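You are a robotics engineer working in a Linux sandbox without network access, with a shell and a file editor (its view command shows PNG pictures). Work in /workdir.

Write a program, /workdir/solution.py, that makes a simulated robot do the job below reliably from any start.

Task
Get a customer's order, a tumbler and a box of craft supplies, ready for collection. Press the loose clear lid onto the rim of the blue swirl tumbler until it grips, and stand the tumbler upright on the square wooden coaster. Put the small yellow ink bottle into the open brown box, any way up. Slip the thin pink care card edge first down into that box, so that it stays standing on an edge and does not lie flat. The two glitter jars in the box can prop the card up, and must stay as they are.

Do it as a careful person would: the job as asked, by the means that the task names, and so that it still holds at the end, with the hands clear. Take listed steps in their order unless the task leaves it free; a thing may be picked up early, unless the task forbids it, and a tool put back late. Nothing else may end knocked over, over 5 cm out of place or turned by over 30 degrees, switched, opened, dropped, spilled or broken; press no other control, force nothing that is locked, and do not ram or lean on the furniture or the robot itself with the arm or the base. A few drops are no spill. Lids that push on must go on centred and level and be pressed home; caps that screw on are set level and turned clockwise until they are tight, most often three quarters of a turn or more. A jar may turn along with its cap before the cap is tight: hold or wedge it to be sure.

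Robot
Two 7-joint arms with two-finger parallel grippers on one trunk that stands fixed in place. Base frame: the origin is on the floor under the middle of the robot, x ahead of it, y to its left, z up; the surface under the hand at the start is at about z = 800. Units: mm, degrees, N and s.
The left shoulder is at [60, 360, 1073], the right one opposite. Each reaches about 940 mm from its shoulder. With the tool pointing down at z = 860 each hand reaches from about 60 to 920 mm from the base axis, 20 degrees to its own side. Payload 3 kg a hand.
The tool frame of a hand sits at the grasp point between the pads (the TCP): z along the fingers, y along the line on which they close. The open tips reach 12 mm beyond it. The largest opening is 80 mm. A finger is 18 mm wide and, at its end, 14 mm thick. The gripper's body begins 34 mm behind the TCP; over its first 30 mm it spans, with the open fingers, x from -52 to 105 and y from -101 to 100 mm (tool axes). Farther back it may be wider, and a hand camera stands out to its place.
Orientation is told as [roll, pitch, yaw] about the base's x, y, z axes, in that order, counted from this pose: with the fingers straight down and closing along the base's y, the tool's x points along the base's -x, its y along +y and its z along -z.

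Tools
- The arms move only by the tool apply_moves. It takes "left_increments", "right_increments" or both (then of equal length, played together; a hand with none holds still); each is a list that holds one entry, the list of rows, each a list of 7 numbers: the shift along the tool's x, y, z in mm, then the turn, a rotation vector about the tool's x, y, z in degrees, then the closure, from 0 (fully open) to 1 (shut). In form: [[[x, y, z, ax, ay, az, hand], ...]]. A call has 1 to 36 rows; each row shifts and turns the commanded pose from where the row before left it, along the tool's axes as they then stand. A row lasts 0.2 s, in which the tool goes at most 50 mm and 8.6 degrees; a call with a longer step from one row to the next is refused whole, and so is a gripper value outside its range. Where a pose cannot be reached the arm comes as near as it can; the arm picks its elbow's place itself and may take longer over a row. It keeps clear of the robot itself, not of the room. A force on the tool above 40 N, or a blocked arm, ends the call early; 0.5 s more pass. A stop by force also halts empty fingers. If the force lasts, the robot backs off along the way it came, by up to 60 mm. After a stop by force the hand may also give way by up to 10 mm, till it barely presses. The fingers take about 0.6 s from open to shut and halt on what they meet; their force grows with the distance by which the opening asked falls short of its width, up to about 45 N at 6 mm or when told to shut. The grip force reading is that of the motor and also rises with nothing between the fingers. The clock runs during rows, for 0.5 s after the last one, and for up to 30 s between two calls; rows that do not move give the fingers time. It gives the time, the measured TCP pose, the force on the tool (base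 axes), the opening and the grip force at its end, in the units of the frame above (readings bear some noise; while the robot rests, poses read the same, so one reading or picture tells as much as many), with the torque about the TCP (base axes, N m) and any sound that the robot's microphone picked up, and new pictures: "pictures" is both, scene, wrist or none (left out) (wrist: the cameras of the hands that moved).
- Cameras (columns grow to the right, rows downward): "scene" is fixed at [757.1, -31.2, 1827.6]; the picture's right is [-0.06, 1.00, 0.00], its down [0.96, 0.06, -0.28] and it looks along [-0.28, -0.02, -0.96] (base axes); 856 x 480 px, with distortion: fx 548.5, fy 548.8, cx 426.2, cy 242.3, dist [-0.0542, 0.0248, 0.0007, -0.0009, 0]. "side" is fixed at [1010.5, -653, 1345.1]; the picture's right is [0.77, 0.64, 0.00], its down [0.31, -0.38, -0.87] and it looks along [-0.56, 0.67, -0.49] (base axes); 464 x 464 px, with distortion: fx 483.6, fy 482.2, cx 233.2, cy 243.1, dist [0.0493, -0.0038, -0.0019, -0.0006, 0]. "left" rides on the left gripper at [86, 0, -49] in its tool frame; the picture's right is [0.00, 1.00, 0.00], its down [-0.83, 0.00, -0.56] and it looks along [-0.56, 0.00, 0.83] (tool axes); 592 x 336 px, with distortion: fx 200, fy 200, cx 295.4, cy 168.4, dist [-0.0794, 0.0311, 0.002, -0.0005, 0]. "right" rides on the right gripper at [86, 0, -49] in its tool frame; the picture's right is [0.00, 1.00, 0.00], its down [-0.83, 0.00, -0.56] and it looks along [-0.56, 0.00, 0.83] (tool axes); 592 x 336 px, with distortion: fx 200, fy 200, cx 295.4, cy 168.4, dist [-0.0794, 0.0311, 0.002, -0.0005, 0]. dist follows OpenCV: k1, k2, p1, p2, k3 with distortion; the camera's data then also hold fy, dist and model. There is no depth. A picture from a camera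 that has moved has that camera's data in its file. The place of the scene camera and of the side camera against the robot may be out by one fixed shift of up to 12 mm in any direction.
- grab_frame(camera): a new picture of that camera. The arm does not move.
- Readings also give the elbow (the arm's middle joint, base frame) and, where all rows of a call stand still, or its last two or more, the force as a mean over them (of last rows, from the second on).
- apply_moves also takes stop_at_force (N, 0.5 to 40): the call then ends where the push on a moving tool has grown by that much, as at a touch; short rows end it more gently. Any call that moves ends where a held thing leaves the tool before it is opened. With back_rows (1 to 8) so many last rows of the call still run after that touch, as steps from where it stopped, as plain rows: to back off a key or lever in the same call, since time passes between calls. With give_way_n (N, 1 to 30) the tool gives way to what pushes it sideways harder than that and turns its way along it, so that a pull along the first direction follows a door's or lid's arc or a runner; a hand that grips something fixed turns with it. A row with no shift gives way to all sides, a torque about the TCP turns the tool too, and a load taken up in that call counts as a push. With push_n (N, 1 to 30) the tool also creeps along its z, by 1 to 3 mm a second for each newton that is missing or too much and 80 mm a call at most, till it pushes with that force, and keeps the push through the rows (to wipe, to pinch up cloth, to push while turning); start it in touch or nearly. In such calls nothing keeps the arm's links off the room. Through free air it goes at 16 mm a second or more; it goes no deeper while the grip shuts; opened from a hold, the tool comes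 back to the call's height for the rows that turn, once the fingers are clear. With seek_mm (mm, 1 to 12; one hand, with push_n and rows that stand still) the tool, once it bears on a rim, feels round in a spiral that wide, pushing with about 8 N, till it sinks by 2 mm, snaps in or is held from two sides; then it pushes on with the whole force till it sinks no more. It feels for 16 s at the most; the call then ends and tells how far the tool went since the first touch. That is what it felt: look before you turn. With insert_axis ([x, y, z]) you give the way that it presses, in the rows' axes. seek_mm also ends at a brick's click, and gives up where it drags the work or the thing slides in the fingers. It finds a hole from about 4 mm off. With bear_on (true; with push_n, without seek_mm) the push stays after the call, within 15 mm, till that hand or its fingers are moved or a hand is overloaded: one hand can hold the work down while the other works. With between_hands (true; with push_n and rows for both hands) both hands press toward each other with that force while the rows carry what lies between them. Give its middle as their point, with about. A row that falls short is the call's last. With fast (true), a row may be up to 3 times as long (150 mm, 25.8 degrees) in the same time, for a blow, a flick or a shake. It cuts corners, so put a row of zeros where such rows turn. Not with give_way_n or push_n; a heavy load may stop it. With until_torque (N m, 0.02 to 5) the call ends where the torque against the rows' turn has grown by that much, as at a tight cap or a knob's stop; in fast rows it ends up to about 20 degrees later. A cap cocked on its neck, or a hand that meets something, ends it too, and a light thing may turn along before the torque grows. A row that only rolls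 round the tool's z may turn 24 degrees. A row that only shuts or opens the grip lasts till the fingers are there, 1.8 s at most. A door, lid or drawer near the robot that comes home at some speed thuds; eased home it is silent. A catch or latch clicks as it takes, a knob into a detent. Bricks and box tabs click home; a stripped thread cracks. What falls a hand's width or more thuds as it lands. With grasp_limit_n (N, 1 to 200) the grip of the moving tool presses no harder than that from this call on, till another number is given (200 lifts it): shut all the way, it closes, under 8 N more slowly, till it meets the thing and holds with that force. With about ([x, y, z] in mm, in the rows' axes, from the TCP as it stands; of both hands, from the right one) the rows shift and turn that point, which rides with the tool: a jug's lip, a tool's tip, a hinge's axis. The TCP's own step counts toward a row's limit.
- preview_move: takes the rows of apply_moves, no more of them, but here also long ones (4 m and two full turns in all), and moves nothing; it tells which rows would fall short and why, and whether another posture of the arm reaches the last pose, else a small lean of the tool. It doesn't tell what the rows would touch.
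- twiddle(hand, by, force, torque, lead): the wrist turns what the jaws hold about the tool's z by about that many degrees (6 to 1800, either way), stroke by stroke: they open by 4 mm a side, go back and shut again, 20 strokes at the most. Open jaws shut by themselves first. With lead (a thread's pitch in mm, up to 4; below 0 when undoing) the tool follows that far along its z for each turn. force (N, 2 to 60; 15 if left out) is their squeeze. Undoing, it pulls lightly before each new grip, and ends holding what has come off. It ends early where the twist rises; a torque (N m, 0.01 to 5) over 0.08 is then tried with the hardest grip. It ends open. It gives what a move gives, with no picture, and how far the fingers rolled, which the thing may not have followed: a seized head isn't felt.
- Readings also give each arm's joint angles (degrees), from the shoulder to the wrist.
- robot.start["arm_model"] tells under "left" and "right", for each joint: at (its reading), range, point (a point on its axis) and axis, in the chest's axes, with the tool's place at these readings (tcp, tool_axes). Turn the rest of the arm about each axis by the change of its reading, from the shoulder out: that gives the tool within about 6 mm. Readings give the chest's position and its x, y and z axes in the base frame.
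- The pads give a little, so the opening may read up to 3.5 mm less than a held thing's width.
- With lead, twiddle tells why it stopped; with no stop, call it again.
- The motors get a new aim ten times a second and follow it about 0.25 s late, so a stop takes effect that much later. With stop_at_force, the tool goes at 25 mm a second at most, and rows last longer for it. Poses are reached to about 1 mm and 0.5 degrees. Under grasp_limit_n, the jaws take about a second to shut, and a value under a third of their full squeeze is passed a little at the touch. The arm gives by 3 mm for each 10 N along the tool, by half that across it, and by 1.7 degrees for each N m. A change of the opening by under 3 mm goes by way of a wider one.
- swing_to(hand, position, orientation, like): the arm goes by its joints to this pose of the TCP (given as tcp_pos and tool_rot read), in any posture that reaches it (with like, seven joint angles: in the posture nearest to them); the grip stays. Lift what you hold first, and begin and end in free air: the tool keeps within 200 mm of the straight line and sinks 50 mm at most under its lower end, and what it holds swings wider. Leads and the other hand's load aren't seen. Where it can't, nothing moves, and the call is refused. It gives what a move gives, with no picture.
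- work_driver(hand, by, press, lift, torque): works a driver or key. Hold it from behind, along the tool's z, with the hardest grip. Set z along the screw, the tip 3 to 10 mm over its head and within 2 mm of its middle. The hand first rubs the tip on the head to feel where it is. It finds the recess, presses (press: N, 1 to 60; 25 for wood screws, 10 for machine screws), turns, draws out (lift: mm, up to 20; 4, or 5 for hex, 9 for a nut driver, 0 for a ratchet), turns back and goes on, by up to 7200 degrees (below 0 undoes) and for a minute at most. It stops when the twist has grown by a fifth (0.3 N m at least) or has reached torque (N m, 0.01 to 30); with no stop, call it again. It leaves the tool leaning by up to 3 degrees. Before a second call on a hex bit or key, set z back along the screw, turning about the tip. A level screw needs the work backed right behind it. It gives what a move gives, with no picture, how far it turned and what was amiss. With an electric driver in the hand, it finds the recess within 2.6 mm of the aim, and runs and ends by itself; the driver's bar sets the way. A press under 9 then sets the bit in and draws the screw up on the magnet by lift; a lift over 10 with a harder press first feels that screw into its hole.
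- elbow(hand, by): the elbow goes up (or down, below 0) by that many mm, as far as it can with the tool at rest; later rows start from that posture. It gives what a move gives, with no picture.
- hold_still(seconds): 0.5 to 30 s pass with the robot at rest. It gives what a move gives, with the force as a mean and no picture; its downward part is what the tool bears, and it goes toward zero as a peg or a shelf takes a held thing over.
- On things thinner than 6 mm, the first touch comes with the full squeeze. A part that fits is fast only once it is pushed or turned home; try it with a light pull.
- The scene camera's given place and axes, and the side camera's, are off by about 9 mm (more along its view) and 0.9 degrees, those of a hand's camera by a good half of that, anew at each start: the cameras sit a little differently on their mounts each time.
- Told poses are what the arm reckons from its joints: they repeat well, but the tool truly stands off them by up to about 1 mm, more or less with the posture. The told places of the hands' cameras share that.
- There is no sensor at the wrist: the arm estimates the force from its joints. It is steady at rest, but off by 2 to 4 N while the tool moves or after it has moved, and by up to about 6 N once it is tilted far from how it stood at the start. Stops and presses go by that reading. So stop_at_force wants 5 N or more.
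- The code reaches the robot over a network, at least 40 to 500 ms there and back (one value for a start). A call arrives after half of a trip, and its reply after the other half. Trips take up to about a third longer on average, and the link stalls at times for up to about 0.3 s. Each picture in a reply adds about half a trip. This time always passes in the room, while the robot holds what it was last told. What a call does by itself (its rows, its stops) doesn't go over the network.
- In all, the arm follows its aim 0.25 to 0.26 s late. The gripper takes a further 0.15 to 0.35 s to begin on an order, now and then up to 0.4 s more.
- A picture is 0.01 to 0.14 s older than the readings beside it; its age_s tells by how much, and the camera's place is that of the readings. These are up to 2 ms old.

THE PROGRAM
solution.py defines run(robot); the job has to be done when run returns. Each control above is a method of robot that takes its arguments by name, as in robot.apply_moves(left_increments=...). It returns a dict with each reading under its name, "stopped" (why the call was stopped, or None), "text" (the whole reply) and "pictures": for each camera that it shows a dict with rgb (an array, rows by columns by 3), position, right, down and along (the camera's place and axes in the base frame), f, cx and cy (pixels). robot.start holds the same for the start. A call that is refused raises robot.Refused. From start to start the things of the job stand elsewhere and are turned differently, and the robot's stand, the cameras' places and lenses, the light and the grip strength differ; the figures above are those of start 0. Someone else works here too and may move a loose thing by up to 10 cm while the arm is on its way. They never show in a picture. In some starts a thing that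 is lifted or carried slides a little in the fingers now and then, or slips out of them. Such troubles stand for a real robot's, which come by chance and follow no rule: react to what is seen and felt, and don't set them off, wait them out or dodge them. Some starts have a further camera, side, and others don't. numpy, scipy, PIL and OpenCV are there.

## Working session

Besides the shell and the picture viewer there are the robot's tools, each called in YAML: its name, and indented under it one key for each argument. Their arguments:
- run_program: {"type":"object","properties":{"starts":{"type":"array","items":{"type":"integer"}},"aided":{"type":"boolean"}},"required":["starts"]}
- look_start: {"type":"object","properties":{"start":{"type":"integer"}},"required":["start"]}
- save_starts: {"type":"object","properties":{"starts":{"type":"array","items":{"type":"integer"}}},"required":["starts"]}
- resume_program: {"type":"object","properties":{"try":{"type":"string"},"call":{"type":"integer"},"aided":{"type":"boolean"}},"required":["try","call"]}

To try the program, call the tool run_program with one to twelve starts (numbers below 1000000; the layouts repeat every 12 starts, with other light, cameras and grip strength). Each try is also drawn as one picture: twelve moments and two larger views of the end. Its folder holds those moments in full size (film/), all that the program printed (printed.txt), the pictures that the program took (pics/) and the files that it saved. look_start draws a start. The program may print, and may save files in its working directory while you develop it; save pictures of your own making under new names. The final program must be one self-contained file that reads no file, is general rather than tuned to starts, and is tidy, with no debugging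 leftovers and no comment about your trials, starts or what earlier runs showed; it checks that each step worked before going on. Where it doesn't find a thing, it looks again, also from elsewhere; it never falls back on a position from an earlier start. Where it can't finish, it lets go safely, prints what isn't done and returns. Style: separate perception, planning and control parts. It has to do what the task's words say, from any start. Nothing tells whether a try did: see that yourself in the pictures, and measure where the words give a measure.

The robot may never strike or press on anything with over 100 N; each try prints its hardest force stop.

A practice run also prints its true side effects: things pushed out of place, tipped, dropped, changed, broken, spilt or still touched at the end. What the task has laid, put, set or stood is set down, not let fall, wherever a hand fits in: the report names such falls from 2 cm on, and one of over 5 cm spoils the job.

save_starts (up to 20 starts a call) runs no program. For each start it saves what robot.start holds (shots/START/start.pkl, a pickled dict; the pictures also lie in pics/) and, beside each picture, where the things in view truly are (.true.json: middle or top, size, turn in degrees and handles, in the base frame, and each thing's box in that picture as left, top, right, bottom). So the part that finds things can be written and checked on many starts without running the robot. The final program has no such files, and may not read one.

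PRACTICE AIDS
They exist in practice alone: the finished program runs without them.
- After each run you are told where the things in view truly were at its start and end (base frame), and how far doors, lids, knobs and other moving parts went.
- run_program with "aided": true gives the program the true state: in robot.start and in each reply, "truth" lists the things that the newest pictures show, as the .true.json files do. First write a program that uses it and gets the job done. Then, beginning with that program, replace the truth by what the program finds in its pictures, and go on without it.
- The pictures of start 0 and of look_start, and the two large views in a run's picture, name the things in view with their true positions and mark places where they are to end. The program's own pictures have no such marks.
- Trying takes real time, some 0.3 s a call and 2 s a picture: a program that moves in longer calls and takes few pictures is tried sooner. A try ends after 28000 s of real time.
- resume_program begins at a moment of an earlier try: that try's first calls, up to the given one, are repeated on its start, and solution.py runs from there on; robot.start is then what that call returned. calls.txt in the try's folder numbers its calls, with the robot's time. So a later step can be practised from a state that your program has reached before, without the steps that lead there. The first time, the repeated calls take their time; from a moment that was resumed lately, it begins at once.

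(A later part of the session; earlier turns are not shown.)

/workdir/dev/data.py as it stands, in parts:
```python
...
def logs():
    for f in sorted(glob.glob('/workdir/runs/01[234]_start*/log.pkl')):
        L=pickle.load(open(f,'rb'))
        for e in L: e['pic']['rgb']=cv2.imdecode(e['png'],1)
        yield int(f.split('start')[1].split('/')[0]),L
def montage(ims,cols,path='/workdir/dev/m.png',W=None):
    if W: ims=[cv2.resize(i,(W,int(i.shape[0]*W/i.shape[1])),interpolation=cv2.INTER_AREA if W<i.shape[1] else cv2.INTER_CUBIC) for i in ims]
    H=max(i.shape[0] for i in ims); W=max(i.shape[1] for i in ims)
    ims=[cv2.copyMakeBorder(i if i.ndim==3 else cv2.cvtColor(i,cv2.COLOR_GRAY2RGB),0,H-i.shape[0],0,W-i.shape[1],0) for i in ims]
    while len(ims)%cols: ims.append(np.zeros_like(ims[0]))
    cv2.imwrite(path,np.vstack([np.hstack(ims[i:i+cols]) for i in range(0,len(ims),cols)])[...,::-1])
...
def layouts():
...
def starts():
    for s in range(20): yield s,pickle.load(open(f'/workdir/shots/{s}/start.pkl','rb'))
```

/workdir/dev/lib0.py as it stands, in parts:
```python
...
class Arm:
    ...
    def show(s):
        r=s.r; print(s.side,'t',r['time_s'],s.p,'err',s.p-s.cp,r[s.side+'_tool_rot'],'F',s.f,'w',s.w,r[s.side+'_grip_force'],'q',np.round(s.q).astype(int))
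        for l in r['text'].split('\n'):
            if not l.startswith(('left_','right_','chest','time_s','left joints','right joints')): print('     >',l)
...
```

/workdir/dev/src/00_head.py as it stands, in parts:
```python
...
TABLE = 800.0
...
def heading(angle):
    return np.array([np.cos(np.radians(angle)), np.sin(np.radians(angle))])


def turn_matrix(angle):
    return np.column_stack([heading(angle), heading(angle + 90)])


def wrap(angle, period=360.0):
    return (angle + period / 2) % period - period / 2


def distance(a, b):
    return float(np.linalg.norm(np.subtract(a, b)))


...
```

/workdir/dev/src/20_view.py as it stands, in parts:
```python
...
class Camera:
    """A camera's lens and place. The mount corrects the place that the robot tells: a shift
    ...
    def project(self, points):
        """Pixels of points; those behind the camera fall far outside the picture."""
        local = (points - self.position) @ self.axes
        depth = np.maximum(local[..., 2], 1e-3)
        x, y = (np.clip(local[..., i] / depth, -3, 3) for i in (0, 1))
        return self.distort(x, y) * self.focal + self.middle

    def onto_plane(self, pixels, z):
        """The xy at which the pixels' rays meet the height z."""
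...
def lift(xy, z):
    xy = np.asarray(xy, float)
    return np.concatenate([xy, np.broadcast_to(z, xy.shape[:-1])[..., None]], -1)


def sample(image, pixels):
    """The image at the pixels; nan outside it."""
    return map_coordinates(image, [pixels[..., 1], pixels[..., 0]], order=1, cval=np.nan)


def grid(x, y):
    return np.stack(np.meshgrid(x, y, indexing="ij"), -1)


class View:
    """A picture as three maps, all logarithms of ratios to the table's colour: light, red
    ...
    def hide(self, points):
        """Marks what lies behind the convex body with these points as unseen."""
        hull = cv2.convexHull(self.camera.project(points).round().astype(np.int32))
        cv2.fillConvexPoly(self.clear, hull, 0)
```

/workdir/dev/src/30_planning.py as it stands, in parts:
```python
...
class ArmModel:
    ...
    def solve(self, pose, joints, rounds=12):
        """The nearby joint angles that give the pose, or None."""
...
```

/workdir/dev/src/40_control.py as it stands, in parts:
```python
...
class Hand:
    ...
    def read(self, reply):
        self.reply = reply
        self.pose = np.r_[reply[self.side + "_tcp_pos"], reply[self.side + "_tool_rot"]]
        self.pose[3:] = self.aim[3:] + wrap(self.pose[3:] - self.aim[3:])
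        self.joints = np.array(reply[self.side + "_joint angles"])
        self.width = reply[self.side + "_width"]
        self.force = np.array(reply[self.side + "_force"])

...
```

```bash
cd /workdir/dev; cat > src/10_things.py <<'E'

# ----------------------------------------------------------------------------------------------
# The things
# ----------------------------------------------------------------------------------------------

def ramp(value, zero, one):
    return np.clip((value - zero) / (one - zero), 0, 1)


CUES = {
    "pink": lambda v: ramp(v.red + v.blue, 0.05, 0.5),
    "wood": lambda v: ramp(-v.blue, 0.0, 0.25) * ramp(v.light, -1.1, -0.7),
    "brown": lambda v: ramp(-v.blue - 0.2 * np.minimum(v.light, 0), 0.05, 0.5),
    "yellow": lambda v: ramp(-v.blue - v.red, 0.2, 0.5),
    "blue": lambda v: ramp(v.blue - v.red, 0.05, 0.25),
    "white": lambda v: ramp(v.light + np.minimum(v.blue, 0), -1.0, -0.25),
    "black": lambda v: ramp(np.exp(v.light), 0.45, 0.1),
    "dark": lambda v: ramp(np.exp(v.light), 0.7, 0.2),
    "smoky": lambda v: np.clip(-v.light - 3 * np.clip(v.red, -0.2, 0.1), -0.8, 1.5) / 0.25,
}


@dataclass(frozen=True)
class Shape:
    """An upright disc (radius) or rectangle (half sides) between two heights. Its cue is about 1
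    higher inside it than round it. A place of it is [x, y, yaw]."""
    name: str
    cue: str
    low: float
    top: float
    radius: float = 0.0
    half: tuple = (0.0, 0.0)
    band: float = 5.0  # how far inside and outside the outline the cue is compared

    def outline(self, place, count):
        """Points on the outline and the outward directions there."""
        if self.radius:
            normals = heading(np.arange(count) * 360 / count).T
            return place[:2] + normals * self.radius, normals
        along = np.tile(np.linspace(-0.85, 0.85, count // 4), 4)[:, None]
        normals = np.repeat(heading(np.arange(4) * 90.0).T, count // 4, axis=0)
        points = (normals + along * normals[:, ::-1]) * self.half
        turn = turn_matrix(place[2]).T
        return place[:2] + points @ turn, normals @ turn

    def yaws(self):
        return [0.0] if self.radius else np.arange(0, 90 if self.half[0] == self.half[1] else 180, 7.5)


TUMBLER_RADIUS = 37.0
RIM = Shape("tumbler", "black", TABLE + 217, TABLE + 217, radius=33.0, band=2.5)
LID = Shape("lid", "smoky", TABLE + 8, TABLE + 15, radius=37.0, band=3.5)
COASTER = Shape("coaster", "wood", TABLE + 12, TABLE + 12, half=(50.0, 50.0))
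CARD = Shape("card", "pink", TABLE + 1, TABLE + 2, half=(63.5, 38.0))
BOX = Shape("box", "brown", TABLE, TABLE + 88, half=(125.0, 50.0))
JAR = Shape("jar", "white", TABLE + 83, TABLE + 93, radius=19.0, band=4.0)
CAP = Shape("bottle", "dark", TABLE + 56, TABLE + 70, radius=10.7, band=3.0)

E
python - <<'E'
s=open('src/20_view.py').read()
s+='''    def cue(self, name):
        if name not in self.cues:
            self.cues[name] = CUES[name](self).astype(np.float32)
        return np.where(self.clear, self.cues[name], np.float32(np.nan))

    def cue_at(self, name, xy, z):
        return sample(self.cue(name), self.camera.project(lift(xy, z)))

'''
open('src/20_view.py','w').write(s.replace("        cv2.fillConvexPoly(self.clear, hull, 0)\n\n","        cv2.fillConvexPoly(self.clear, hull, 0)\n\n"))
E
cat > src/22_fit.py <<'E'

@dataclass
class Sighting:
    """A shape fitted to a view, with the edge pixels that bear the fit out."""
    place: np.ndarray
    support: float  # the share of the whole outline at which an edge was found
    visible: float  # the share of the outline that the view shows
    swell: float = 0.0  # how much bigger than the shape the edges are
    edges: dict = field(default_factory=dict)

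    @property
    def quality(self):
        return self.support / max(self.visible, 0.55)


CELL = 2.5


def region_cells(region):
    (x0, x1), (y0, y1) = region
    return grid(np.arange(x0, x1, CELL), np.arange(y0, y1, CELL))


def around(xy, reach):
    return (xy[0] - reach, xy[0] + reach), (xy[1] - reach, xy[1] + reach)


def peaks(score, count, least):
    rows, columns = np.nonzero((score == maximum_filter(score, 9)) & (score > least))
    order = np.argsort(-score[rows, columns])[:count]
    return list(zip(rows[order], columns[order]))


def propose(view, shape, region, count=4):
    """Rough places at which the cue drops across the shape's outline all round."""
    pad = int((shape.radius + np.hypot(*shape.half) + shape.band) / CELL) + 2
    cells = region_cells(np.array(region) + [-pad * CELL, pad * CELL])
    top = view.cue_at(shape.cue, cells, (shape.low + shape.top) / 2)
    rows, columns = top.shape[0] - 2 * pad, top.shape[1] - 2 * pad

    def window(point):
        i, j = np.round(point / CELL).astype(int) + pad
        return top[i:i + rows, j:j + columns]

    yaws, scores = shape.yaws(), []
    for yaw in yaws:
        total, seen = np.zeros((2, rows, columns), np.float32)
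        for point, normal in zip(*shape.outline(np.array([0, 0, yaw]), 24)):
            drop = window(point - normal * shape.band) - window(point + normal * shape.band)
            known = np.isfinite(drop)
            total += np.where(known, np.clip(drop, -0.3, 0.7), 0)
            seen += known
        scores.append(total / np.maximum(seen, 14) / 0.7)
    best, turn = np.max(scores, axis=0), np.argmax(scores, axis=0)
    return [np.r_[cells[i + pad, j + pad], yaws[turn[i, j]]] for i, j in peaks(best, count, 0.25)]


def trace_edges(view, shape, place, reach):
    """Looks across the outline for the steepest drop of the cue, up to reach pixels away."""
    points, normals = shape.outline(place, 96)
    camera = view.camera
    facing = np.sum(normals * (camera.position[:2] - points), axis=1) > 0
    z = np.where(facing, shape.low, shape.top)
    start = camera.project(lift(points, z))
    across = camera.project(lift(points + normals, z)) - start
    along = camera.project(lift(points + normals[:, ::-1] * [-1, 1], z)) - start
    scale = np.abs(across[:, 0] * along[:, 1] - across[:, 1] * along[:, 0])
    scale = np.maximum(scale / np.maximum(np.linalg.norm(along, axis=1), 1e-6), 0.05)
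    steps = np.arange(-reach - 2, reach + 2.01, 0.25)
    offsets = steps / scale[:, None]
    profile = view.cue_at(shape.cue, points[:, None] + normals[:, None] * offsets[..., None],
                          z[:, None])
    visible = np.isfinite(profile).all(axis=1)
    profile = np.nan_to_num(profile)
    slope = profile[:, 4:-12] - profile[:, 12:-4]
    steps = steps[8:-8]
    best = np.argmax(slope * (1 - 0.4 * (steps / reach) ** 2), axis=1)
    rows = np.arange(len(points))
    crest = np.maximum(slope - 0.7 * slope[rows, best, None], 0)
    crest *= np.abs(steps - steps[best, None]) <= 1.5
    offset = (crest @ steps) / np.maximum(crest.sum(axis=1), 1e-9) / scale
    strong = visible & (slope[rows, best] > 0.1) & (profile[rows, best] - profile[rows, best + 16] > 0.2)
    return dict(points=points, normals=normals, z=z, scale=scale, offset=offset,
                visible=visible, strong=strong)


def fit(view, shape, place, reaches=(6, 3, 2)):
    """Draws the shape's outline onto the edges near a rough place."""
    place = np.array(place, float)
    for reach in reaches:
        edges = trace_edges(view, shape, place, reach)
        normals, arms, scale = edges["normals"], edges["points"] - place[:2], edges["scale"]
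        turning = np.radians(arms[:, 0] * normals[:, 1] - arms[:, 1] * normals[:, 0])
        system = np.column_stack([normals, turning, np.ones(len(arms))]) * scale[:, None]
        wanted, change = edges["offset"] * scale, np.zeros(4)
        for width in np.geomspace(reach, 0.6, 5):
            weight = edges["strong"] / (1 + ((wanted - system @ change) / width) ** 2) ** 2
            change = np.linalg.solve((system.T * weight) @ system + np.diag([0.01, 0.01, 0.01, 1.0]),
                                     (system.T * weight) @ wanted)
        place += change[:3]
    good = edges["strong"] & (np.abs(wanted - system @ change) < np.maximum(0.9, 1.0 * scale))
    found = edges["points"] + normals * edges["offset"][:, None]
    kept = dict(pixels=view.camera.project(lift(found, edges["z"]))[good], z=edges["z"][good],
                scale=scale[good], index=np.flatnonzero(good))
    return Sighting(place, good.mean(), edges["visible"].mean(), change[3], kept)


def solve_mount(shape, pictures, sightings):
    """The mount of a hand's camera with which sightings of one thing from several sides agree,
    the thing's place, and how far (pixels) the worst picture stays off."""
    def misses(values):
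        points, normals = shape.outline(values[6:9], 96)
        for picture, sighting in zip(pictures, sightings):
            edges = sighting.edges
            xy = Camera(picture, values[:6]).onto_plane(edges["pixels"], edges["z"])
            if shape.radius:
                outside = np.linalg.norm(xy - values[6:8], axis=1) - shape.radius
            else:
                outside = np.sum((xy - points[edges["index"]]) * normals[edges["index"]], axis=1)
            yield outside * edges["scale"] - values[9] - values[10] * edges["scale"]

    def residuals(values):
        spread = np.array([4, 4, 4, 0.4, 0.4, 0.4, 100, 100, 100, 0.5, 0.5])
        return np.concatenate([*misses(values), (values - first) / spread])

    first = np.r_[np.zeros(6), sightings[0].place, 0, 0]
    values = least_squares(residuals, first, loss="soft_l1").x
    return values[:6], values[6:9], max(np.sqrt(np.mean(m ** 2)) for m in misses(values))

E
cat > load.py <<'E'
from data import *
import os
for f in sorted(glob.glob('/workdir/dev/src/*.py')): exec(compile(open(f).read(),f,'exec'))
np.set_printoptions(precision=2,suppress=True,linewidth=200)
LAY=layouts()
def draw(v,shape,place,im=None,col=(0,255,0)):
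    im=v.camera.picture['rgb'].copy() if im is None else im
    p,n=shape.outline(np.array(place,float),48); z=np.where(np.sum(n*(v.camera.position[:2]-p),1)>0,shape.low,shape.top)
    for u in v.camera.project(lift(p,z)): cv2.circle(im,tuple(np.int32(np.round(u))),0,col,1)
    return im
E
cat > t_cal.py <<'E'
from load import *
import time
M={}
for s,L in logs():
    T=LAY[s%12]
    for side,tag,shape,key in (('right','rim',RIM,'tumbler'),('left','care card',CARD,'card')):
        E=[e for e in L if e['tag']==tag]; pics=[e['pic'] for e in E]; mount=None
        t0=time.time()
        for it in range(2):
            V=[View(p,mount) for p in pics]
            if it==0: S=[max((fit(v,shape,p) for p in propose(v,shape,around(T[key],130))),key=lambda x:x.quality) for v in V]
            else: S=[fit(v,shape,place,(3,2)) for v in V]
            if it==0:
                for x in S[1:]:
                    if shape.half[0] and abs(wrap(x.place[2]-S[0].place[2]))>90: x.edges['index']=(x.edges['index']+48)%96
            mount,place,worst=solve_mount(shape,pics,S)
        M[s,side]=mount
        print(s,side,mount,'err',place[:2]-T[key][:2],'worst %.2f'%worst,'q',np.array([x.quality for x in S]).min().round(2),'swell',np.array([x.swell for x in S]).mean().round(2),'scatter',np.ptp([x.place[:2] for x in S],axis=0),'%.1fs'%(time.time()-t0))
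pickle.dump(M,open('mounts.pkl','wb'))
E
python t_cal.py
```

```text
20 right [ 3.89 -0.82 -2.39  0.23  0.19  0.02] err [0.53 0.15] worst 0.56 q 1.0 swell -0.34 scatter [0.65 0.63] 0.5s
20 left [-0.04 -4.12 -3.76 -0.16  0.08  0.08] err [-0.13  0.82] worst 0.23 q 0.95 swell -0.27 scatter [0.49 0.18] 0.7s
21 right [-3.88  0.87  4.2  -0.03  0.18  0.21] err [0.27 0.2 ] worst 0.39 q 1.0 swell -0.29 scatter [0.43 0.36] 0.6s
21 left [-1.46  4.41 -3.91  0.06 -0.2  -0.08] err [-0.37 -0.6 ] worst 0.17 q 1.0 swell -0.52 scatter [0.83 0.14] 0.7s
22 right [ 0.02  3.25 -3.25 -0.04  0.06  0.07] err [-0.23 -0.08] worst 0.57 q 0.94 swell -0.8 scatter [0.84 0.31] 0.5s
22 left [-3.57 -2.96  6.38  0.58  0.09  0.13] err [ 0.77 -0.13] worst 0.16 q 1.0 swell 0.14 scatter [0.74 0.27] 0.8s
23 right [-2.14  4.82 -2.75  0.64  0.01  0.04] err [-0.11 -1.02] worst 0.39 q 1.0 swell -0.33 scatter [0.44 0.38] 0.5s
23 left [-2.8  -0.94 -8.88  0.07  0.35  0.26] err [-0.08  0.68] worst 0.23 q 1.0 swell -0.74 scatter [0.98 0.41] 0.6s
24 right [-0.31 -1.17  7.35  0.1  -0.17 -0.11] err [-0.67  0.43] worst 0.60 q 0.91 swell -0.22 scatter [0.71 0.52] 0.4s
24 left [-0.15 -4.33  5.14  0.28  0.25  0.16] err [ 0.38 -0.49] worst 0.26 q 1.0 swell 0.27 scatter [0.45 0.5 ] 0.7s
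27 right [-1.07 -1.68 -4.95  0.21 -0.04 -0.04] err [-0.11 -0.02] worst 0.43 q 0.99 swell -0.51 scatter [0.35 0.62] 0.5s
27 left [-0.23 -1.06 -6.72  0.02 -0.5  -0.22] err [-0.4   0.74] worst 0.25 q 0.85 swell -0.33 scatter [0.53 0.31] 0.6s
28 right [ 4.21  0.95 -0.45  0.15  0.32  0.09] err [-0.84  0.07] worst 0.55 q 0.99 swell -0.58 scatter [0.64 0.56] 0.5s
28 left [-0.97 -3.41 -3.95 -0.64  0.18  0.18] err [ 0.39 -0.54] worst 0.24 q 1.0 swell -0.33 scatter [0.52 0.18] 0.6s
29 right [-18.25 -12.9  113.74   0.14   0.     0.03] err [  9.37 -18.35] worst 1.58 q 0.0 swell 0.04 scatter [2.86 5.14] 1.7s
29 left [ 2.93 -2.92  5.68 -0.28  0.31  0.12] err [ 0.49 -0.57] worst 0.25 q 1.0 swell 0.54 scatter [0.24 0.28] 0.7s
30 right [-7.19  1.68 -8.7   0.55 -0.14 -0.05] err [0.01 0.02] worst 0.58 q 0.86 swell -0.77 scatter [0.91 1.03] 0.5s
30 left [-1.12  2.92  5.11  0.18  0.2   0.18] err [ 1.01 -0.47] worst 0.27 q 0.88 swell 0.04 scatter [0.72 0.29] 0.6s
31 right [ 0.95 -0.02 -2.39  0.24  0.34  0.17] err [ 0.01 -0.64] worst 0.56 q 0.98 swell -0.52 scatter [0.61 0.36] 0.4s
31 left [ 4.5   0.85  2.44 -0.34 -0.13 -0.15] err [-0.12  0.36] worst 0.29 q 0.94 swell -0.05 scatter [0.19 0.29] 0.6s
numpy/_core/fromnumeric.py:3860: RuntimeWarning: Mean of empty slice.
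  return _methods._mean(a, axis=axis, dtype=dtype,
numpy/_core/_methods.py:144: RuntimeWarning: invalid value encountered in scalar divide
  ret = ret.dtype.type(ret / rcount)
```

```bash
cd /workdir/dev; cat > t_fit.py <<'E'
from load import *
M=pickle.load(open('mounts.pkl','rb')); R={}; bad=[]
for s,L in logs():
    T=LAY[s%12]
    for e in L:
        for tag,shape,key in (('rim',RIM,'tumbler'),('tumbler lid',LID,'lid'),('wooden coaster',COASTER,'coaster'),('care card',CARD,'card'),('yellow ink bottle',CAP,'bottle'),('packing box',JAR,'jar'),('packing box',BOX,'box')):
            if e['tag']!=tag: continue
            true=np.array(T[key][:2]) if key!='jar' else np.add(T['box'][:2],(0,45))
            v=View(e['pic'],M[s,e['side']] if (s,e['side'])!=(29,'right') else None)
            P=[np.r_[true+[3,-3],-88]] if key in('box','bottle') else propose(v,shape,around(true,130 if key!='jar' else 30))
            S=sorted((fit(v,shape,p) for p in P),key=lambda x:-x.quality)
            if not S or distance(S[0].place[:2],true)>4 and s!=29 or distance(S[0].place[:2],true)>12:
                print('BAD',s,key,e['pose'].round(),[(x.place[:2]-true,round(x.quality,2),round(x.swell,1)) for x in S]); bad.append(draw(v,shape,S[0].place) if S else e['pic']['rgb']); continue
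            if s==29 and e['side']=='right': continue
            x=S[0]; err=(x.place[:2]-true)@turn_matrix(e['pose'][5])
            other=max([0]+[y.quality for y in S[1:] if distance(y.place[:2],true)>10])
            R.setdefault((key,int(round(e['pose'][2]/10))*10),[]).append([*err,x.quality,x.swell,other])
for k in sorted(R):
    a=np.array(R[k]); print(k,len(a),'bias',a[:,:2].mean(0),'sd',a[:,:2].std(0),'q',np.percentile(a[:,2],[0,50]),'swell',np.percentile(a[:,3],[0,50,100]),'other',a[:,4].max().round(2))
if bad: montage(bad[:9],3)
E
python t_fit.py
```

```text
BAD 20 box [701.   0. 961.  -0.   0. -90.] [(array([-0.28,  4.15]), np.float64(1.0), np.float64(-1.1))]
BAD 21 lid [490. -49. 891.   0.   0. 135.] [(array([ 9.21, -0.28]), np.float64(0.5), np.float64(-0.9)), (array([-114.9 ,  -11.52]), np.float64(0.22), np.float64(-0.2)), (array([ -12.97, -104.06]), np.float64(0.21), np.float64(-0.2)), (array([-116.02,  -30.07]), np.float64(0.2), np.float64(0.1))]
BAD 24 lid [591. -99. 856.   0.   0. -45.] [(array([  -2.85, -105.73]), np.float64(0.5), np.float64(-0.8)), (array([   0.37, -116.82]), np.float64(0.48), np.float64(-0.9)), (array([119.72,  11.1 ]), np.float64(0.34), np.float64(-0.3)), (array([-10.24,   8.42]), np.float64(0.27), np.float64(-0.0))]
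BAD 24 lid [ 591. -100.  855.    0.   -0.  135.] [(array([   0.14, -115.77]), np.float64(0.62), np.float64(0.7)), (array([ 7.64, -7.68]), np.float64(0.36), np.float64(-0.7)), (array([124.21,  99.61]), np.float64(0.23), np.float64(0.1)), (array([124.01,  73.78]), np.float64(0.17), np.float64(0.1))]
BAD 27 lid [ 539. -150.  855.   -0.    0.  135.] [(array([8.  , 1.01]), np.float64(0.45), np.float64(-0.4)), (array([  34.71, -106.66]), np.float64(0.42), np.float64(0.4)), (array([124.9 ,   7.56]), np.float64(0.4), np.float64(0.0)), (array([   1.78, -125.95]), np.float64(0.38), np.float64(-0.5))]
BAD 28 lid [540. -50. 890.   0.   0. 135.] [(array([ 7.68, -4.84]), np.float64(0.55), np.float64(-0.7)), (array([89.33,  6.01]), np.float64(0.38), np.float64(0.0)), (array([99.37, 10.34]), np.float64(0.36), np.float64(-0.2)), (array([-117.39,  -43.76]), np.float64(0.29), np.float64(0.0))]
BAD 29 tumbler [ 621. -150. 1060.   -0.    0.  -60.] [(array([ 99.31, 111.12]), np.float64(0.4), np.float64(0.3)), (array([-5.05, 11.97]), np.float64(0.39), np.float64(-1.0)), (array([ 72.56, -19.42]), np.float64(0.22), np.float64(0.8)), (array([ 71.36, 110.93]), np.float64(0.19), np.float64(-0.2))]
BAD 29 tumbler [ 620. -150. 1060.    0.    0.   30.] [(array([-11.26,  -4.55]), np.float64(0.33), np.float64(-0.6)), (array([68.83, 40.44]), np.float64(0.29), np.float64(-1.4)), (array([ -19.89, -122.46]), np.float64(0.28), np.float64(-0.1)), (array([75.13, 69.4 ]), np.float64(0.26), np.float64(-0.4))]
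BAD 29 tumbler [ 621. -150. 1060.    0.    0.  180.] [(array([12.57, -2.25]), np.float64(0.44), np.float64(-0.5)), (array([-59.1 , 119.34]), np.float64(0.33), np.float64(0.4)), (array([100.25,  54.96]), np.float64(0.28), np.float64(0.4)), (array([-57.43, -54.89]), np.float64(0.24), np.float64(0.1))]
BAD 29 lid [540. -50. 855.  -0.   0. -45.] [(array([ 66.41, -82.62]), np.float64(0.61), np.float64(-1.4)), (array([-7.33,  9.13]), np.float64(0.41), np.float64(-1.1)), (array([89.84, 42.5 ]), np.float64(0.36), np.float64(0.1)), (array([ 103.37, -117.51]), np.float64(0.32), np.float64(-0.0))]
BAD 30 lid [ 540. -100.  889.    0.    0.  135.] [(array([ 9.19, -2.21]), np.float64(0.54), np.float64(-0.8)), (array([125.39,  38.15]), np.float64(0.4), np.float64(-0.4)), (array([125.23,   3.1 ]), np.float64(0.27), np.float64(0.2)), (array([-116.37,  -22.11]), np.float64(0.22), np.float64(-0.2))]
BAD 31 lid [ 590. -150.  856.   -0.    0.    0.] [(array([-4.21,  1.14]), np.float64(0.52), np.float64(0.1)), (array([75.41, 63.94]), np.float64(0.43), np.float64(-1.4)), (array([77.33,  5.19]), np.float64(0.33), np.float64(0.7)), (array([131.92,   4.09]), np.float64(0.29), np.float64(0.7))]
('bottle', 920) 20 bias [-0.8  -0.05] sd [0.59 0.47] q [0.73 0.77] swell [-0.8  -0.58 -0.44] other 0.0
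('bottle', 960) 30 bias [-0.65 -0.02] sd [0.5  0.55] q [0.75 0.81] swell [-0.86 -0.56 -0.34] other 0.0
('bottle', 1000) 10 bias [-0.44  0.18] sd [0.58 0.38] q [0.74 0.77] swell [-1.01 -0.59 -0.44] other 0.0
('bottle', 1080) 6 bias [ 0.9  -0.18] sd [0.61 0.66] q [0.92 0.95] swell [-1.2  -1.03 -0.54] other 0.0
('bottle', 1090) 4 bias [0.53 0.13] sd [0.25 0.66] q [0.92 0.99] swell [-1.38 -1.08 -0.99] other 0.0
('box', 960) 15 bias [-1.15 -0.08] sd [0.8 0.6] q [0.85 0.95] swell [-1.61 -1.27 -0.73] other 0.0
('box', 1050) 8 bias [-1.66 -0.15] sd [1.08 0.47] q [0.97 1.  ] swell [-1.25 -0.9  -0.76] other 0.0
('box', 1080) 3 bias [-0.34 -0.05] sd [0.57 0.76] q [1. 1.] swell [-1.76 -1.43 -1.27] other 0.0
('box', 1090) 5 bias [-0.5  -0.01] sd [0.46 0.74] q [1. 1.] swell [-1.93 -1.7  -1.09] other 0.0
('card', 880) 10 bias [0.14 0.02] sd [0.45 0.56] q [1. 1.] swell [-0.25 -0.08  0.11] other 0.41
('card', 960) 40 bias [-0.02 -0.01] sd [0.55 0.55] q [0.83 1.  ] swell [-0.37 -0.11  0.16] other 0.42
('card', 1080) 5 bias [-0.1  -0.13] sd [0.33 0.52] q [1. 1.] swell [-0.39 -0.15 -0.12] other 0.41
('card', 1090) 5 bias [0.37 0.11] sd [0.54 0.6 ] q [1. 1.] swell [-0.38 -0.32 -0.15] other 0.44
('coaster', 950) 18 bias [-0.7  -0.13] sd [0.53 0.64] q [0.92 1.  ] swell [-1.28 -0.81 -0.67] other 0.4
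('coaster', 1080) 2 bias [ 0.06 -0.08] sd [0.94 0.29] q [1. 1.] swell [-0.67 -0.65 -0.63] other 0.0
('coaster', 1090) 16 bias [-0.57 -0.3 ] sd [0.66 0.82] q [0.95 1.  ] swell [-1.01 -0.66 -0.47] other 0.41
('jar', 960) 16 bias [0.55 0.29] sd [1.25 0.87] q [0.61 0.9 ] swell [-1.52 -0.32  0.48] other 0.0
('jar', 1050) 8 bias [0.24 0.08] sd [0.76 0.47] q [0.94 1.  ] swell [-0.07  0.48  0.77] other 0.0
('jar', 1080) 3 bias [1.07 0.15] sd [0.64 0.7 ] q [0.9  0.96] swell [-0.45 -0.32  0.01] other 0.0
('jar', 1090) 5 bias [1.09 0.25] sd [0.51 0.74] q [0.84 0.9 ] swell [-0.7  -0.14  0.06] other 0.0
('lid', 860) 12 bias [0.12 0.26] sd [1.05 0.76] q [0.62 0.87] swell [-0.27  0.07  0.49] other 0.55
('lid', 890) 13 bias [ 0.33 -0.2 ] sd [0.79 0.53] q [0.71 0.9 ] swell [0.03 0.13 0.38] other 0.64
('lid', 950) 16 bias [ 0.35 -0.07] sd [0.56 0.5 ] q [0.73 0.89] swell [0.03 0.31 0.56] other 0.54
('lid', 1080) 2 bias [ 0.79 -0.27] sd [0.38 0.21] q [0.77 0.82] swell [-0.55 -0.42 -0.3 ] other 0.42
('lid', 1090) 16 bias [0.55 0.26] sd [1.02 0.79] q [0.67 0.91] swell [-0.41  0.09  0.98] other 0.62
('tumbler', 1060) 36 bias [-0.06  0.03] sd [0.49 0.46] q [0.96 1.  ] swell [-0.66 -0.47 -0.14] other 0.52
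('tumbler', 1110) 9 bias [-0.12 -0.17] sd [0.46 0.4 ] q [0.99 1.  ] swell [-0.8  -0.61 -0.37] other 0.39
('tumbler', 1150) 9 bias [-0.2   0.14] sd [0.37 0.47] q [0.91 0.99] swell [-0.62 -0.51 -0.3 ] other 0.31
```

```bash
cd /workdir/dev; python - <<'E'
s=open('src/10_things.py').read()
s=s.replace('''    "smoky":''','''    "grey": lambda v: ramp(np.hypot(v.red + 0.04, v.blue), 0.2, 0.12) * ramp(v.light, -0.95, -0.7),
    "smoky":''')
s=s.replace('''    higher inside it than round it. A place of it is [x, y, yaw]."""
    name: str
    cue: str
''','''    higher inside it than round it, and the cue fill holds for most of its inside. A place of it
    is [x, y, yaw]."""
    name: str
    cue: str
    fill: str
''')
s=s[:s.index('TUMBLER_RADIUS')]+'''TUMBLER_RADIUS = 37.0
RIM = Shape("tumbler", "black", "dark", TABLE + 217, TABLE + 217, radius=33.0)
LID = Shape("lid", "smoky", "grey", TABLE + 8, TABLE + 15, radius=37.0, band=3.5)
COASTER = Shape("coaster", "wood", "wood", TABLE + 12, TABLE + 12, half=(50.0, 50.0))
CARD = Shape("card", "pink", "pink", TABLE + 1, TABLE + 2, half=(63.5, 38.0))
BOX = Shape("box", "brown", "brown", TABLE, TABLE + 88, half=(125.0, 50.0))
JAR = Shape("jar", "white", "white", TABLE + 83, TABLE + 93, radius=19.0, band=4.0)
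CAP = Shape("bottle", "dark", "dark", TABLE + 56, TABLE + 70, radius=10.7)

'''
open('src/10_things.py','w').write(s)
s=open('src/22_fit.py').read()
a=s.index('@dataclass\nclass Sighting'); b=s.index('CELL = ')
s=s[:a]+'''@dataclass
class Sighting:
    """A shape fitted to a view, with the edge pixels that bear the fit out."""
    place: np.ndarray
    quality: float  # 0 to 1
    edges: dict = field(default_factory=dict)
    jars: list = field(default_factory=list)


'''+s[b:]
s=s.replace('''    return Sighting(place, good.mean(), edges["visible"].mean(), change[3], kept)
''','''    inside = place[:2] + arms * np.array([0.3, 0.55, 0.8])[:, None, None]
    filled = mean_seen(view.cue_at(shape.fill, inside, shape.top))
    quality = good.mean() / max(edges["visible"].mean(), 0.55) * ramp(filled, 0.3, 0.65)
    return Sighting(place, quality * ramp(abs(change[3]) * scale.mean(), 4.0, 2.5), kept)
''').replace('''def region_cells''','''def mean_seen(values, otherwise=0.0):
    seen = np.isfinite(values)
    return float(values[seen].mean()) if seen.any() else otherwise


def region_cells''')
open('src/22_fit.py','w').write(s)
E
cat > src/24_find.py <<'E'

def find_flat(view, shape, region, hints):
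    return [fit(view, shape, place) for place in hints + propose(view, shape, region)]


def find_tumbler(view, shape, region, hints):
    """Dark openings with a blue body under them."""
    found = find_flat(view, shape, region, hints)
    for sighting in found:
        toward = view.camera.position[:2] - sighting.place[:2]
        if np.linalg.norm(toward) > 2 * TUMBLER_RADIUS:
            bearing = np.degrees(np.arctan2(toward[1], toward[0]))
            wall = sighting.place[:2] + heading(bearing + np.linspace(-55, 55, 9)).T * 35
            heights = TABLE + np.linspace(30, 190, 12)[:, None]
            blue = view.cue_at("blue", np.broadcast_to(wall, (12, 9, 2)), heights)
            sighting.quality *= ramp(mean_seen(blue, 0.2), 0.05, 0.25)
    return found


def find_bottle(view, shape, region, hints):
    """Small spots of yellow with a black cap over them."""
    cells = region_cells(region)
    ink = np.nan_to_num(view.cue_at("yellow", cells, TABLE + 20))
    cap = np.nan_to_num(view.cue_at("dark", cells, TABLE + 67))
    spot = cv2.blur(ink, (5, 5)) - 2 * np.maximum(cv2.blur(ink, (29, 29)) - 0.2, 0)
    score = np.minimum(np.minimum(spot * 1.5, cv2.blur(cap, (5, 5)) * 1.3), 1) + 0.1 * spot
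    found = []
    for i, j in peaks(score, 3, 0.3):
        sighting = fit(view, shape, np.r_[cells[i, j], 0], (4, 3, 2))
        sighting.quality = min(score[i, j], sighting.quality * 1.4, 1)
        found.append(sighting)
    return found


def find_box(view, shape, region, hints):
    """Brown boxes round two white jar lids."""
    region = np.array(region) + [-60, 60]
    lids = [fit(view, JAR, place, (4, 2, 2)) for place in propose(view, JAR, region, 6)]
    found = []
    for one, other in itertools.combinations([lid for lid in lids if lid.quality > 0.35], 2):
        span = other.place[:2] - one.place[:2]
        if 40 < np.linalg.norm(span) < 200:
            yaw = np.degrees(np.arctan2(span[1], span[0]))
            sighting = fit(view, shape, np.r_[one.place[:2] + span / 2, yaw], (8, 4, 2))
            sighting.jars = [one.place[:2], other.place[:2]]
            found.append(sighting)
    return found


def sightings(view, shape, region, hints=()):
    """Where the view may show the thing, the likeliest place first. Hints are tried as well."""
    finder = {"tumbler": find_tumbler, "bottle": find_bottle, "box": find_box}
    found = finder.get(shape.name, find_flat)(view, shape, region, list(hints))
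    return sorted(found, key=lambda sighting: -sighting.quality)


WORKSPACE = ((350.0, 1080.0), (-750.0, 750.0))


def agreed(views, shape, region=WORKSPACE):
    """The sightings that the views bear out best, with their votes, the best first."""
    seen = [sightings(view, shape, region) for view in views]
    ranked = []
    for sighting in itertools.chain(*seen):
        votes = sum(max([0] + [other.quality - 0.35 for other in found
                               if distance(other.place[:2], sighting.place[:2]) < 40])
                    for found in seen)
        if sighting.quality > 0.5:
            ranked.append((votes, sighting))
    return sorted(ranked, key=lambda entry: (-entry[0], -entry[1].quality))

E
cat > t_sur.py <<'E'
from load import *
import time
bad=[]; R={}
for s,d in starts():
    T=LAY[s%12]; t0=time.time()
    V=[View(d['pictures'][k]) for k in ('left','right','scene')]; line=''
    for shape in (RIM,LID,COASTER,CARD,BOX,CAP):
        A=agreed(V,shape); true=T[shape.name][:2]
        good=[a for a in A if distance(a[1].place[:2],true)<40]; other=[a for a in A if distance(a[1].place[:2],true)>=40]
        line+=' %s %.2f/%.2f(%2.0f)'%(shape.name[:4],good[0][0] if good else 0,other[0][0] if other else 0,distance(good[0][1].place[:2],true) if good else -1)
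        if other and other[0][0]>.3: line+=str(other[0][1].place[:2].round())
    print(s,line,'%.1fs'%(time.time()-t0))
E
python t_sur.py
```

```text
0  tumb 1.13/0.00(18) lid 1.80/0.00( 6) coas 1.67/0.48( 9)[817. 661.] card 1.95/0.26( 7) box 1.68/0.00( 7) bott 1.95/0.29( 6) 1.7s
1  tumb 1.95/0.00( 8) lid 1.14/0.00( 3) coas 1.78/0.33(18)[728. 711.] card 1.95/0.37( 7)[ 835. -657.] box 1.80/0.00(14) bott 0.00/0.83(-1)[884. 389.] 1.6s
2  tumb 1.25/0.00( 4) lid 1.44/0.00(12) coas 1.95/0.46(15)[775. 656.] card 1.93/0.00( 8) box 1.95/0.00( 7) bott 1.30/0.67( 4)[945. 347.] 1.6s
3  tumb 1.28/0.00( 7) lid 1.67/0.27( 6) coas 1.67/0.51(11)[768. 606.] card 1.90/0.16(20) box 1.95/0.00( 9) bott 1.88/0.32( 3)[719. 595.] 1.6s
4  tumb 1.02/0.00( 3) lid 1.83/0.00( 4) coas 1.95/0.42( 2)[766. 697.] card 1.69/0.43( 7)[ 866. -646.] box 1.81/0.00( 5) bott 0.65/0.77(18)[986. 425.] 1.6s
5  tumb 1.92/0.00( 8) lid 1.65/0.00( 7) coas 1.76/0.16( 3) card 1.95/0.00( 3) box 1.69/0.00( 7) bott 1.30/0.87( 2)[919. 398.] 1.7s
6  tumb 0.89/0.00( 1) lid 1.74/0.00( 5) coas 1.27/0.42(30)[767. 672.] card 1.30/0.18( 6) box 1.90/0.00( 7) bott 1.95/0.54( 6)[1070.  478.] 1.6s
7  tumb 1.30/0.00(15) lid 1.77/0.31(13)[747. 400.] coas 1.40/0.19(14) card 1.94/0.43( 6)[1073.  589.] box 1.84/0.00(12) bott 1.87/0.20( 8) 1.6s
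8  tumb 1.09/0.00( 1) lid 1.08/0.21(11) coas 1.87/0.58( 5)[767. 673.] card 1.95/0.88(11)[467. 237.] box 1.95/0.00(12) bott 1.95/0.63( 9)[948. 388.] 1.6s
9  tumb 0.95/0.00( 9) lid 1.52/0.00( 7) coas 1.32/0.35( 9)[726. 723.] card 1.41/0.61(28)[439. 154.] box 1.94/0.00( 6) bott 0.65/0.60(28)[897. 424.] 1.6s
10  tumb 1.08/0.00( 6) lid 1.79/0.00( 7) coas 1.95/0.24(12) card 1.95/0.17(10) box 1.95/0.00(12) bott 1.20/0.74(11)[1001.  444.] 1.6s
11  tumb 1.54/0.00( 6) lid 1.94/0.18( 2) coas 1.95/0.17( 4) card 1.95/0.00( 2) box 1.95/0.00( 3) bott 0.65/0.95( 2)[950. 447.] 1.6s
12  tumb 1.64/0.00( 2) lid 1.64/0.39( 6)[1037.  543.] coas 1.77/0.84( 7)[800. 690.] card 1.95/0.00( 6) box 1.66/0.00( 3) bott 1.30/0.51( 5)[776. 742.] 1.6s
13  tumb 1.92/0.00(10) lid 0.60/0.00( 9) coas 1.78/0.42(11)[716. 703.] card 1.72/0.00( 4) box 1.59/0.00(10) bott 0.65/0.55(10)[906. 442.] 1.5s
14  tumb 1.11/0.00( 6) lid 1.74/0.00( 8) coas 1.95/0.43( 4)[778. 663.] card 1.95/0.16( 5) box 1.95/0.00( 5) bott 1.30/0.65( 5)[1007.  421.] 1.5s
15  tumb 0.96/0.00( 1) lid 1.11/0.48( 2)[1025.  500.] coas 1.33/0.33( 7)[770. 620.] card 1.95/0.38( 1)[ 885. -754.] box 1.91/0.00( 2) bott 1.95/0.55( 2)[943. 316.] 1.5s
16  tumb 1.23/0.00( 5) lid 1.84/0.00( 9) coas 1.85/0.48( 7)[763. 696.] card 1.95/0.19(10) box 1.93/0.00(10) bott 1.95/0.34(12)[717. 689.] 1.6s
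17  tumb 1.11/0.00( 8) lid 1.72/0.00( 9) coas 1.33/0.49( 5)[774. 713.] card 1.71/0.00( 7) box 1.70/0.00(10) bott 1.95/0.35( 6)[ 758. -295.] 1.4s
18  tumb 1.62/0.00( 2) lid 1.85/0.26( 6) coas 1.30/0.31(11)[769. 652.] card 1.95/0.00( 4) box 1.91/0.00( 8) bott 1.95/0.41( 7)[890. -59.] 1.3s
19  tumb 1.73/0.00(14) lid 1.77/0.00( 5) coas 1.41/0.18( 7) card 1.93/0.00( 4) box 1.89/0.00( 7) bott 1.30/0.32( 6)[ 657. -588.] 1.4s
```

```bash
cd /workdir/dev; cat > t_bot.py <<'E'
from load import *
ims=[]
for s,d in starts():
    if s not in (1,4,9,11,13): continue
    T=LAY[s%12]
    for k in ('left','right','scene'):
        v=View(d['pictures'][k]); u=v.camera.project(lift(T['bottle'][:2],840)).astype(int)
        def crop(a): return cv2.resize(cv2.getRectSubPix(a,(50,50),(float(u[0]),float(u[1]))),(200,200),interpolation=cv2.INTER_NEAREST)
        ims+=[crop(v.camera.picture['rgb']),crop((np.dstack([v.cue('yellow'),v.cue('grey'),v.cue('dark')])*255).astype(np.uint8))]
montage(ims,6)
E
python t_bot.py
```

```text
(no output)
```

View /workdir/dev/m.png

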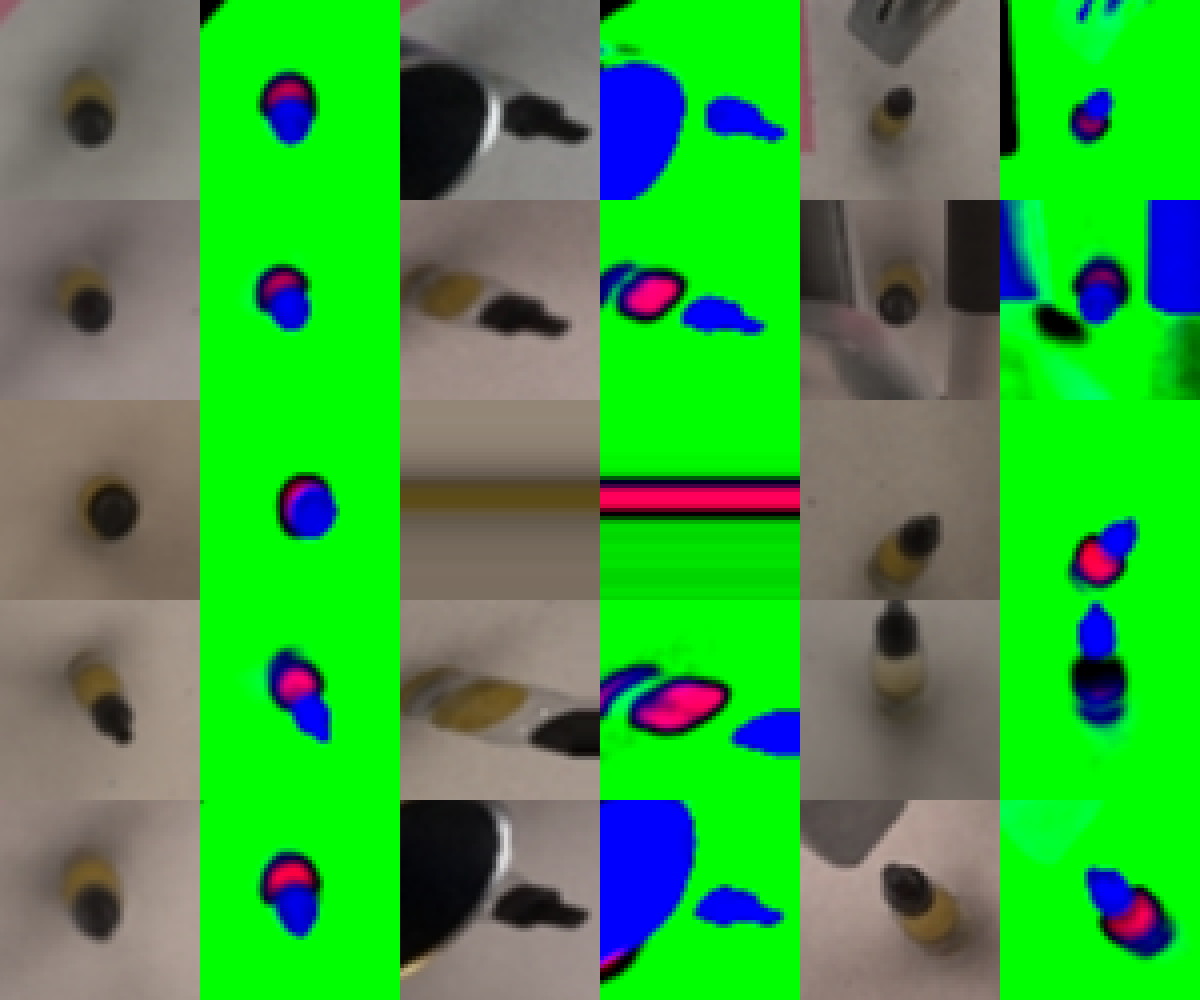

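```bash
cd /workdir/dev; python - <<'E'
s=open('src/24_find.py').read()
a=s.index('def find_bottle'); b=s.index('def find_box')
s=s[:a]+'''def find_bottle(view, shape, region, hints):
    """Spots of yellow with a black cap over them and mostly bare table round them."""
    cells = region_cells(np.array(region) + [-35, 35])
    ink, cap, bare = (np.nan_to_num(view.cue_at(cue, cells, TABLE + z), nan=unseen)
                      for cue, z, unseen in (("yellow", 27, 0), ("cap", 68, 0), ("grey", 27, 0.7)))
    ring = cv2.circle(np.zeros((27, 27), np.float32), (13, 13), 12, 1.0, 2)
    ink, cap = cv2.blur(ink, (11, 11)), cv2.blur(cap, (7, 7))
    score = (ramp(ink, 0.02, 0.14) * ramp(cap, 0.3, 0.8)
             * ramp(cv2.filter2D(bare, -1, ring / ring.sum()), 0.25, 0.6))
    found = []
    for i, j in peaks(score * (1 + 0.1 * ink + 0.2 * cap), 3, 0.3):
        sighting = fit(view, shape, np.r_[cells[i, j], 0], (4, 3, 2))
        sighting.quality = score[i, j] * ramp(sighting.quality, -0.2, 0.6)
        found.append(sighting)
    return found


'''+s[b:]
s+='''
def find_table_edge(view, inside):
    """The table's edge toward the robot, as a point abreast of the spot inside and the heading
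    that leads square onto the table; None if it does not show."""
    x, y = np.arange(inside[0] - 330, inside[0] + 1, 1.0), np.arange(-300, 301, 6.0)
    light = np.where(view.clear, view.light, np.nan)
    headings, strengths = np.arange(-8, 8.1, 0.25), []
    for angle in headings:
        cells = grid(x - inside[0], y) @ turn_matrix(angle).T + inside
        top = sample(light, view.camera.project(lift(cells, TABLE)))
        rise = np.clip(top[6:] - top[:-6], -0.3, 0.3)
        seen = np.isfinite(rise).sum(axis=1)
        strengths.append(np.nansum(rise, axis=1) / np.maximum(seen, 50))
    return np.array(strengths), x[3:-3], headings
'''
open('src/24_find.py','w').write(s)
s=open('src/10_things.py').read()
s=s.replace('''    "grey":''','''    "cap": lambda v: ramp(v.light, -0.6, -1.1) * ramp(np.hypot(v.red, v.blue), 0.4, 0.25),
    "grey":''')
open('src/10_things.py','w').write(s)
E
python t_sur.py | sed 's/.*bott/bott/' | paste - - - -; cat > t_edge.py <<'E'
from load import *
M=pickle.load(open('mounts.pkl','rb')); ims=[]
for s,L in list(logs())[::2]:
    T=LAY[s%12]; E=[e for e in L if e['tag']=='edge']+[e for e in L if e['tag']=='care card'][1:2]
    for e in E:
        v=View(e['pic'],M[s,'left']); ex=T['box'][0]-250
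        g=grid(np.arange(ex-120,ex+60,1.),np.arange(-100,400,1.)); 
        ims.append(cv2.remap(e['pic']['rgb'],v.camera.project(lift(g,800)).astype(np.float32),None,cv2.INTER_LINEAR))
        S,x,h=find_table_edge(v,np.array([ex+150,150.])); p=S[np.argmin(abs(h))]
        k=np.argsort(-np.abs(p)*(np.abs(p)==maximum_filter(np.abs(p),9)))[:4]
        print(s,e['pose'][[0,2,4,5]].round(),[(int(x[i]-ex),round(float(p[i]),2)) for i in k])
montage(ims,4,W=450)
E
python t_edge.py
```

```text
bott 1.95/0.52( 6)[ 828. -340.] 1.8s	bott 1.04/1.02( 7)[1099.  159.] 1.7s	bott 1.30/0.65( 4)[ 811. -412.] 1.6s	bott 1.95/0.18( 3) 1.6s
bott 1.06/0.47(18)[ 758. -304.] 1.7s	bott 1.01/0.79( 2)[ 766. -305.] 1.7s	bott 1.95/0.46( 6)[711. 707.] 1.6s	bott 1.95/0.45( 8)[761. 647.] 1.6s
bott 1.95/0.49( 9)[724. 706.] 1.7s	bott 0.87/0.65(28)[ 788. -392.] 1.6s	bott 1.92/0.65(10)[717. 766.] 1.6s	bott 0.65/0.18( 2) 1.6s
bott 1.70/0.65( 5)[778. 741.] 1.6s	bott 1.30/0.28( 4) 1.7s	bott 1.30/0.65( 5)[ 828. -445.] 1.7s	bott 1.95/0.65( 2)[766. 708.] 1.6s
bott 1.95/0.17(12) 1.6s	bott 1.95/1.10( 6)[ 764. -306.] 1.7s	bott 1.95/0.50( 7)[ 743. -342.] 1.7s	bott 1.43/0.49( 6)[ 657. -588.] 1.7s
20 [ 560. 1001.   -0. -180.] [(-125, 0.23), (-132, 0.23), (2, 0.08), (-143, -0.06)]
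20 [ 520. 1000.   -0.  -90.] [(-170, 0.26), (2, 0.22), (-24, 0.05), (-81, -0.03)]
20 [520. 950.  25.  -0.] [(1, 0.2), (143, -0.06), (-67, 0.04), (-12, -0.04)]
20 [ 513.  961.    0. -180.] [(-124, 0.24), (3, 0.13), (-151, 0.03), (-177, -0.03)]
22 [ 560. 1000.    0. -180.] [(-127, 0.22), (-160, -0.06), (0, 0.05), (145, -0.03)]
22 [ 520. 1000.   -0.  -90.] [(-169, 0.22), (-23, 0.05), (58, -0.05), (2, -0.04)]
22 [520. 950.  25.  -0.] [(3, 0.14), (147, -0.04), (-62, 0.03), (-40, 0.03)]
22 [ 552.  960.    0. -180.] [(-105, 0.21), (-176, -0.16), (-1, 0.06), (145, -0.04)]
24 [ 560. 1001.    0. -180.] [(-177, 0.23), (3, 0.17), (55, -0.04), (-35, -0.02)]
24 [ 520. 1002.    0.  -90.] [(3, 0.07), (55, -0.07), (-4, -0.07), (-48, 0.05)]
24 [520. 951.  25.  -0.] [(1, 0.25), (-18, -0.08), (-43, -0.06), (55, -0.05)]
24 [ 620.  961.    0. -180.] [(-135, 0.16), (4, 0.11), (55, -0.05), (-102, 0.04)]
28 [ 561. 1000.   -0. -180.] [(-130, 0.24), (147, -0.04), (5, 0.02), (74, -0.02)]
28 [ 520. 1000.    0.  -90.] [(-169, 0.26), (1, 0.16), (-25, 0.04), (60, -0.04)]
28 [520. 950.  25.   0.] [(1, 0.2), (142, -0.04), (-66, 0.03), (-13, -0.03)]
28 [ 560.  960.    0. -180.] [(-106, 0.18), (-111, 0.17), (-176, -0.17), (-83, 0.06)]
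30 [ 560. 1000.    0. -180.] [(-128, 0.24), (3, 0.08), (-142, 0.03), (147, -0.03)]
30 [ 520. 1000.    0.  -90.] [(2, 0.24), (-166, 0.23), (-97, 0.05), (-79, -0.05)]
30 [521. 950.  25.   0.] [(2, 0.19), (147, -0.04), (137, -0.04), (-57, 0.03)]
30 [ 508.  960.    0. -180.] [(-126, 0.26), (3, 0.14), (-11, -0.03), (-156, 0.02)]
```

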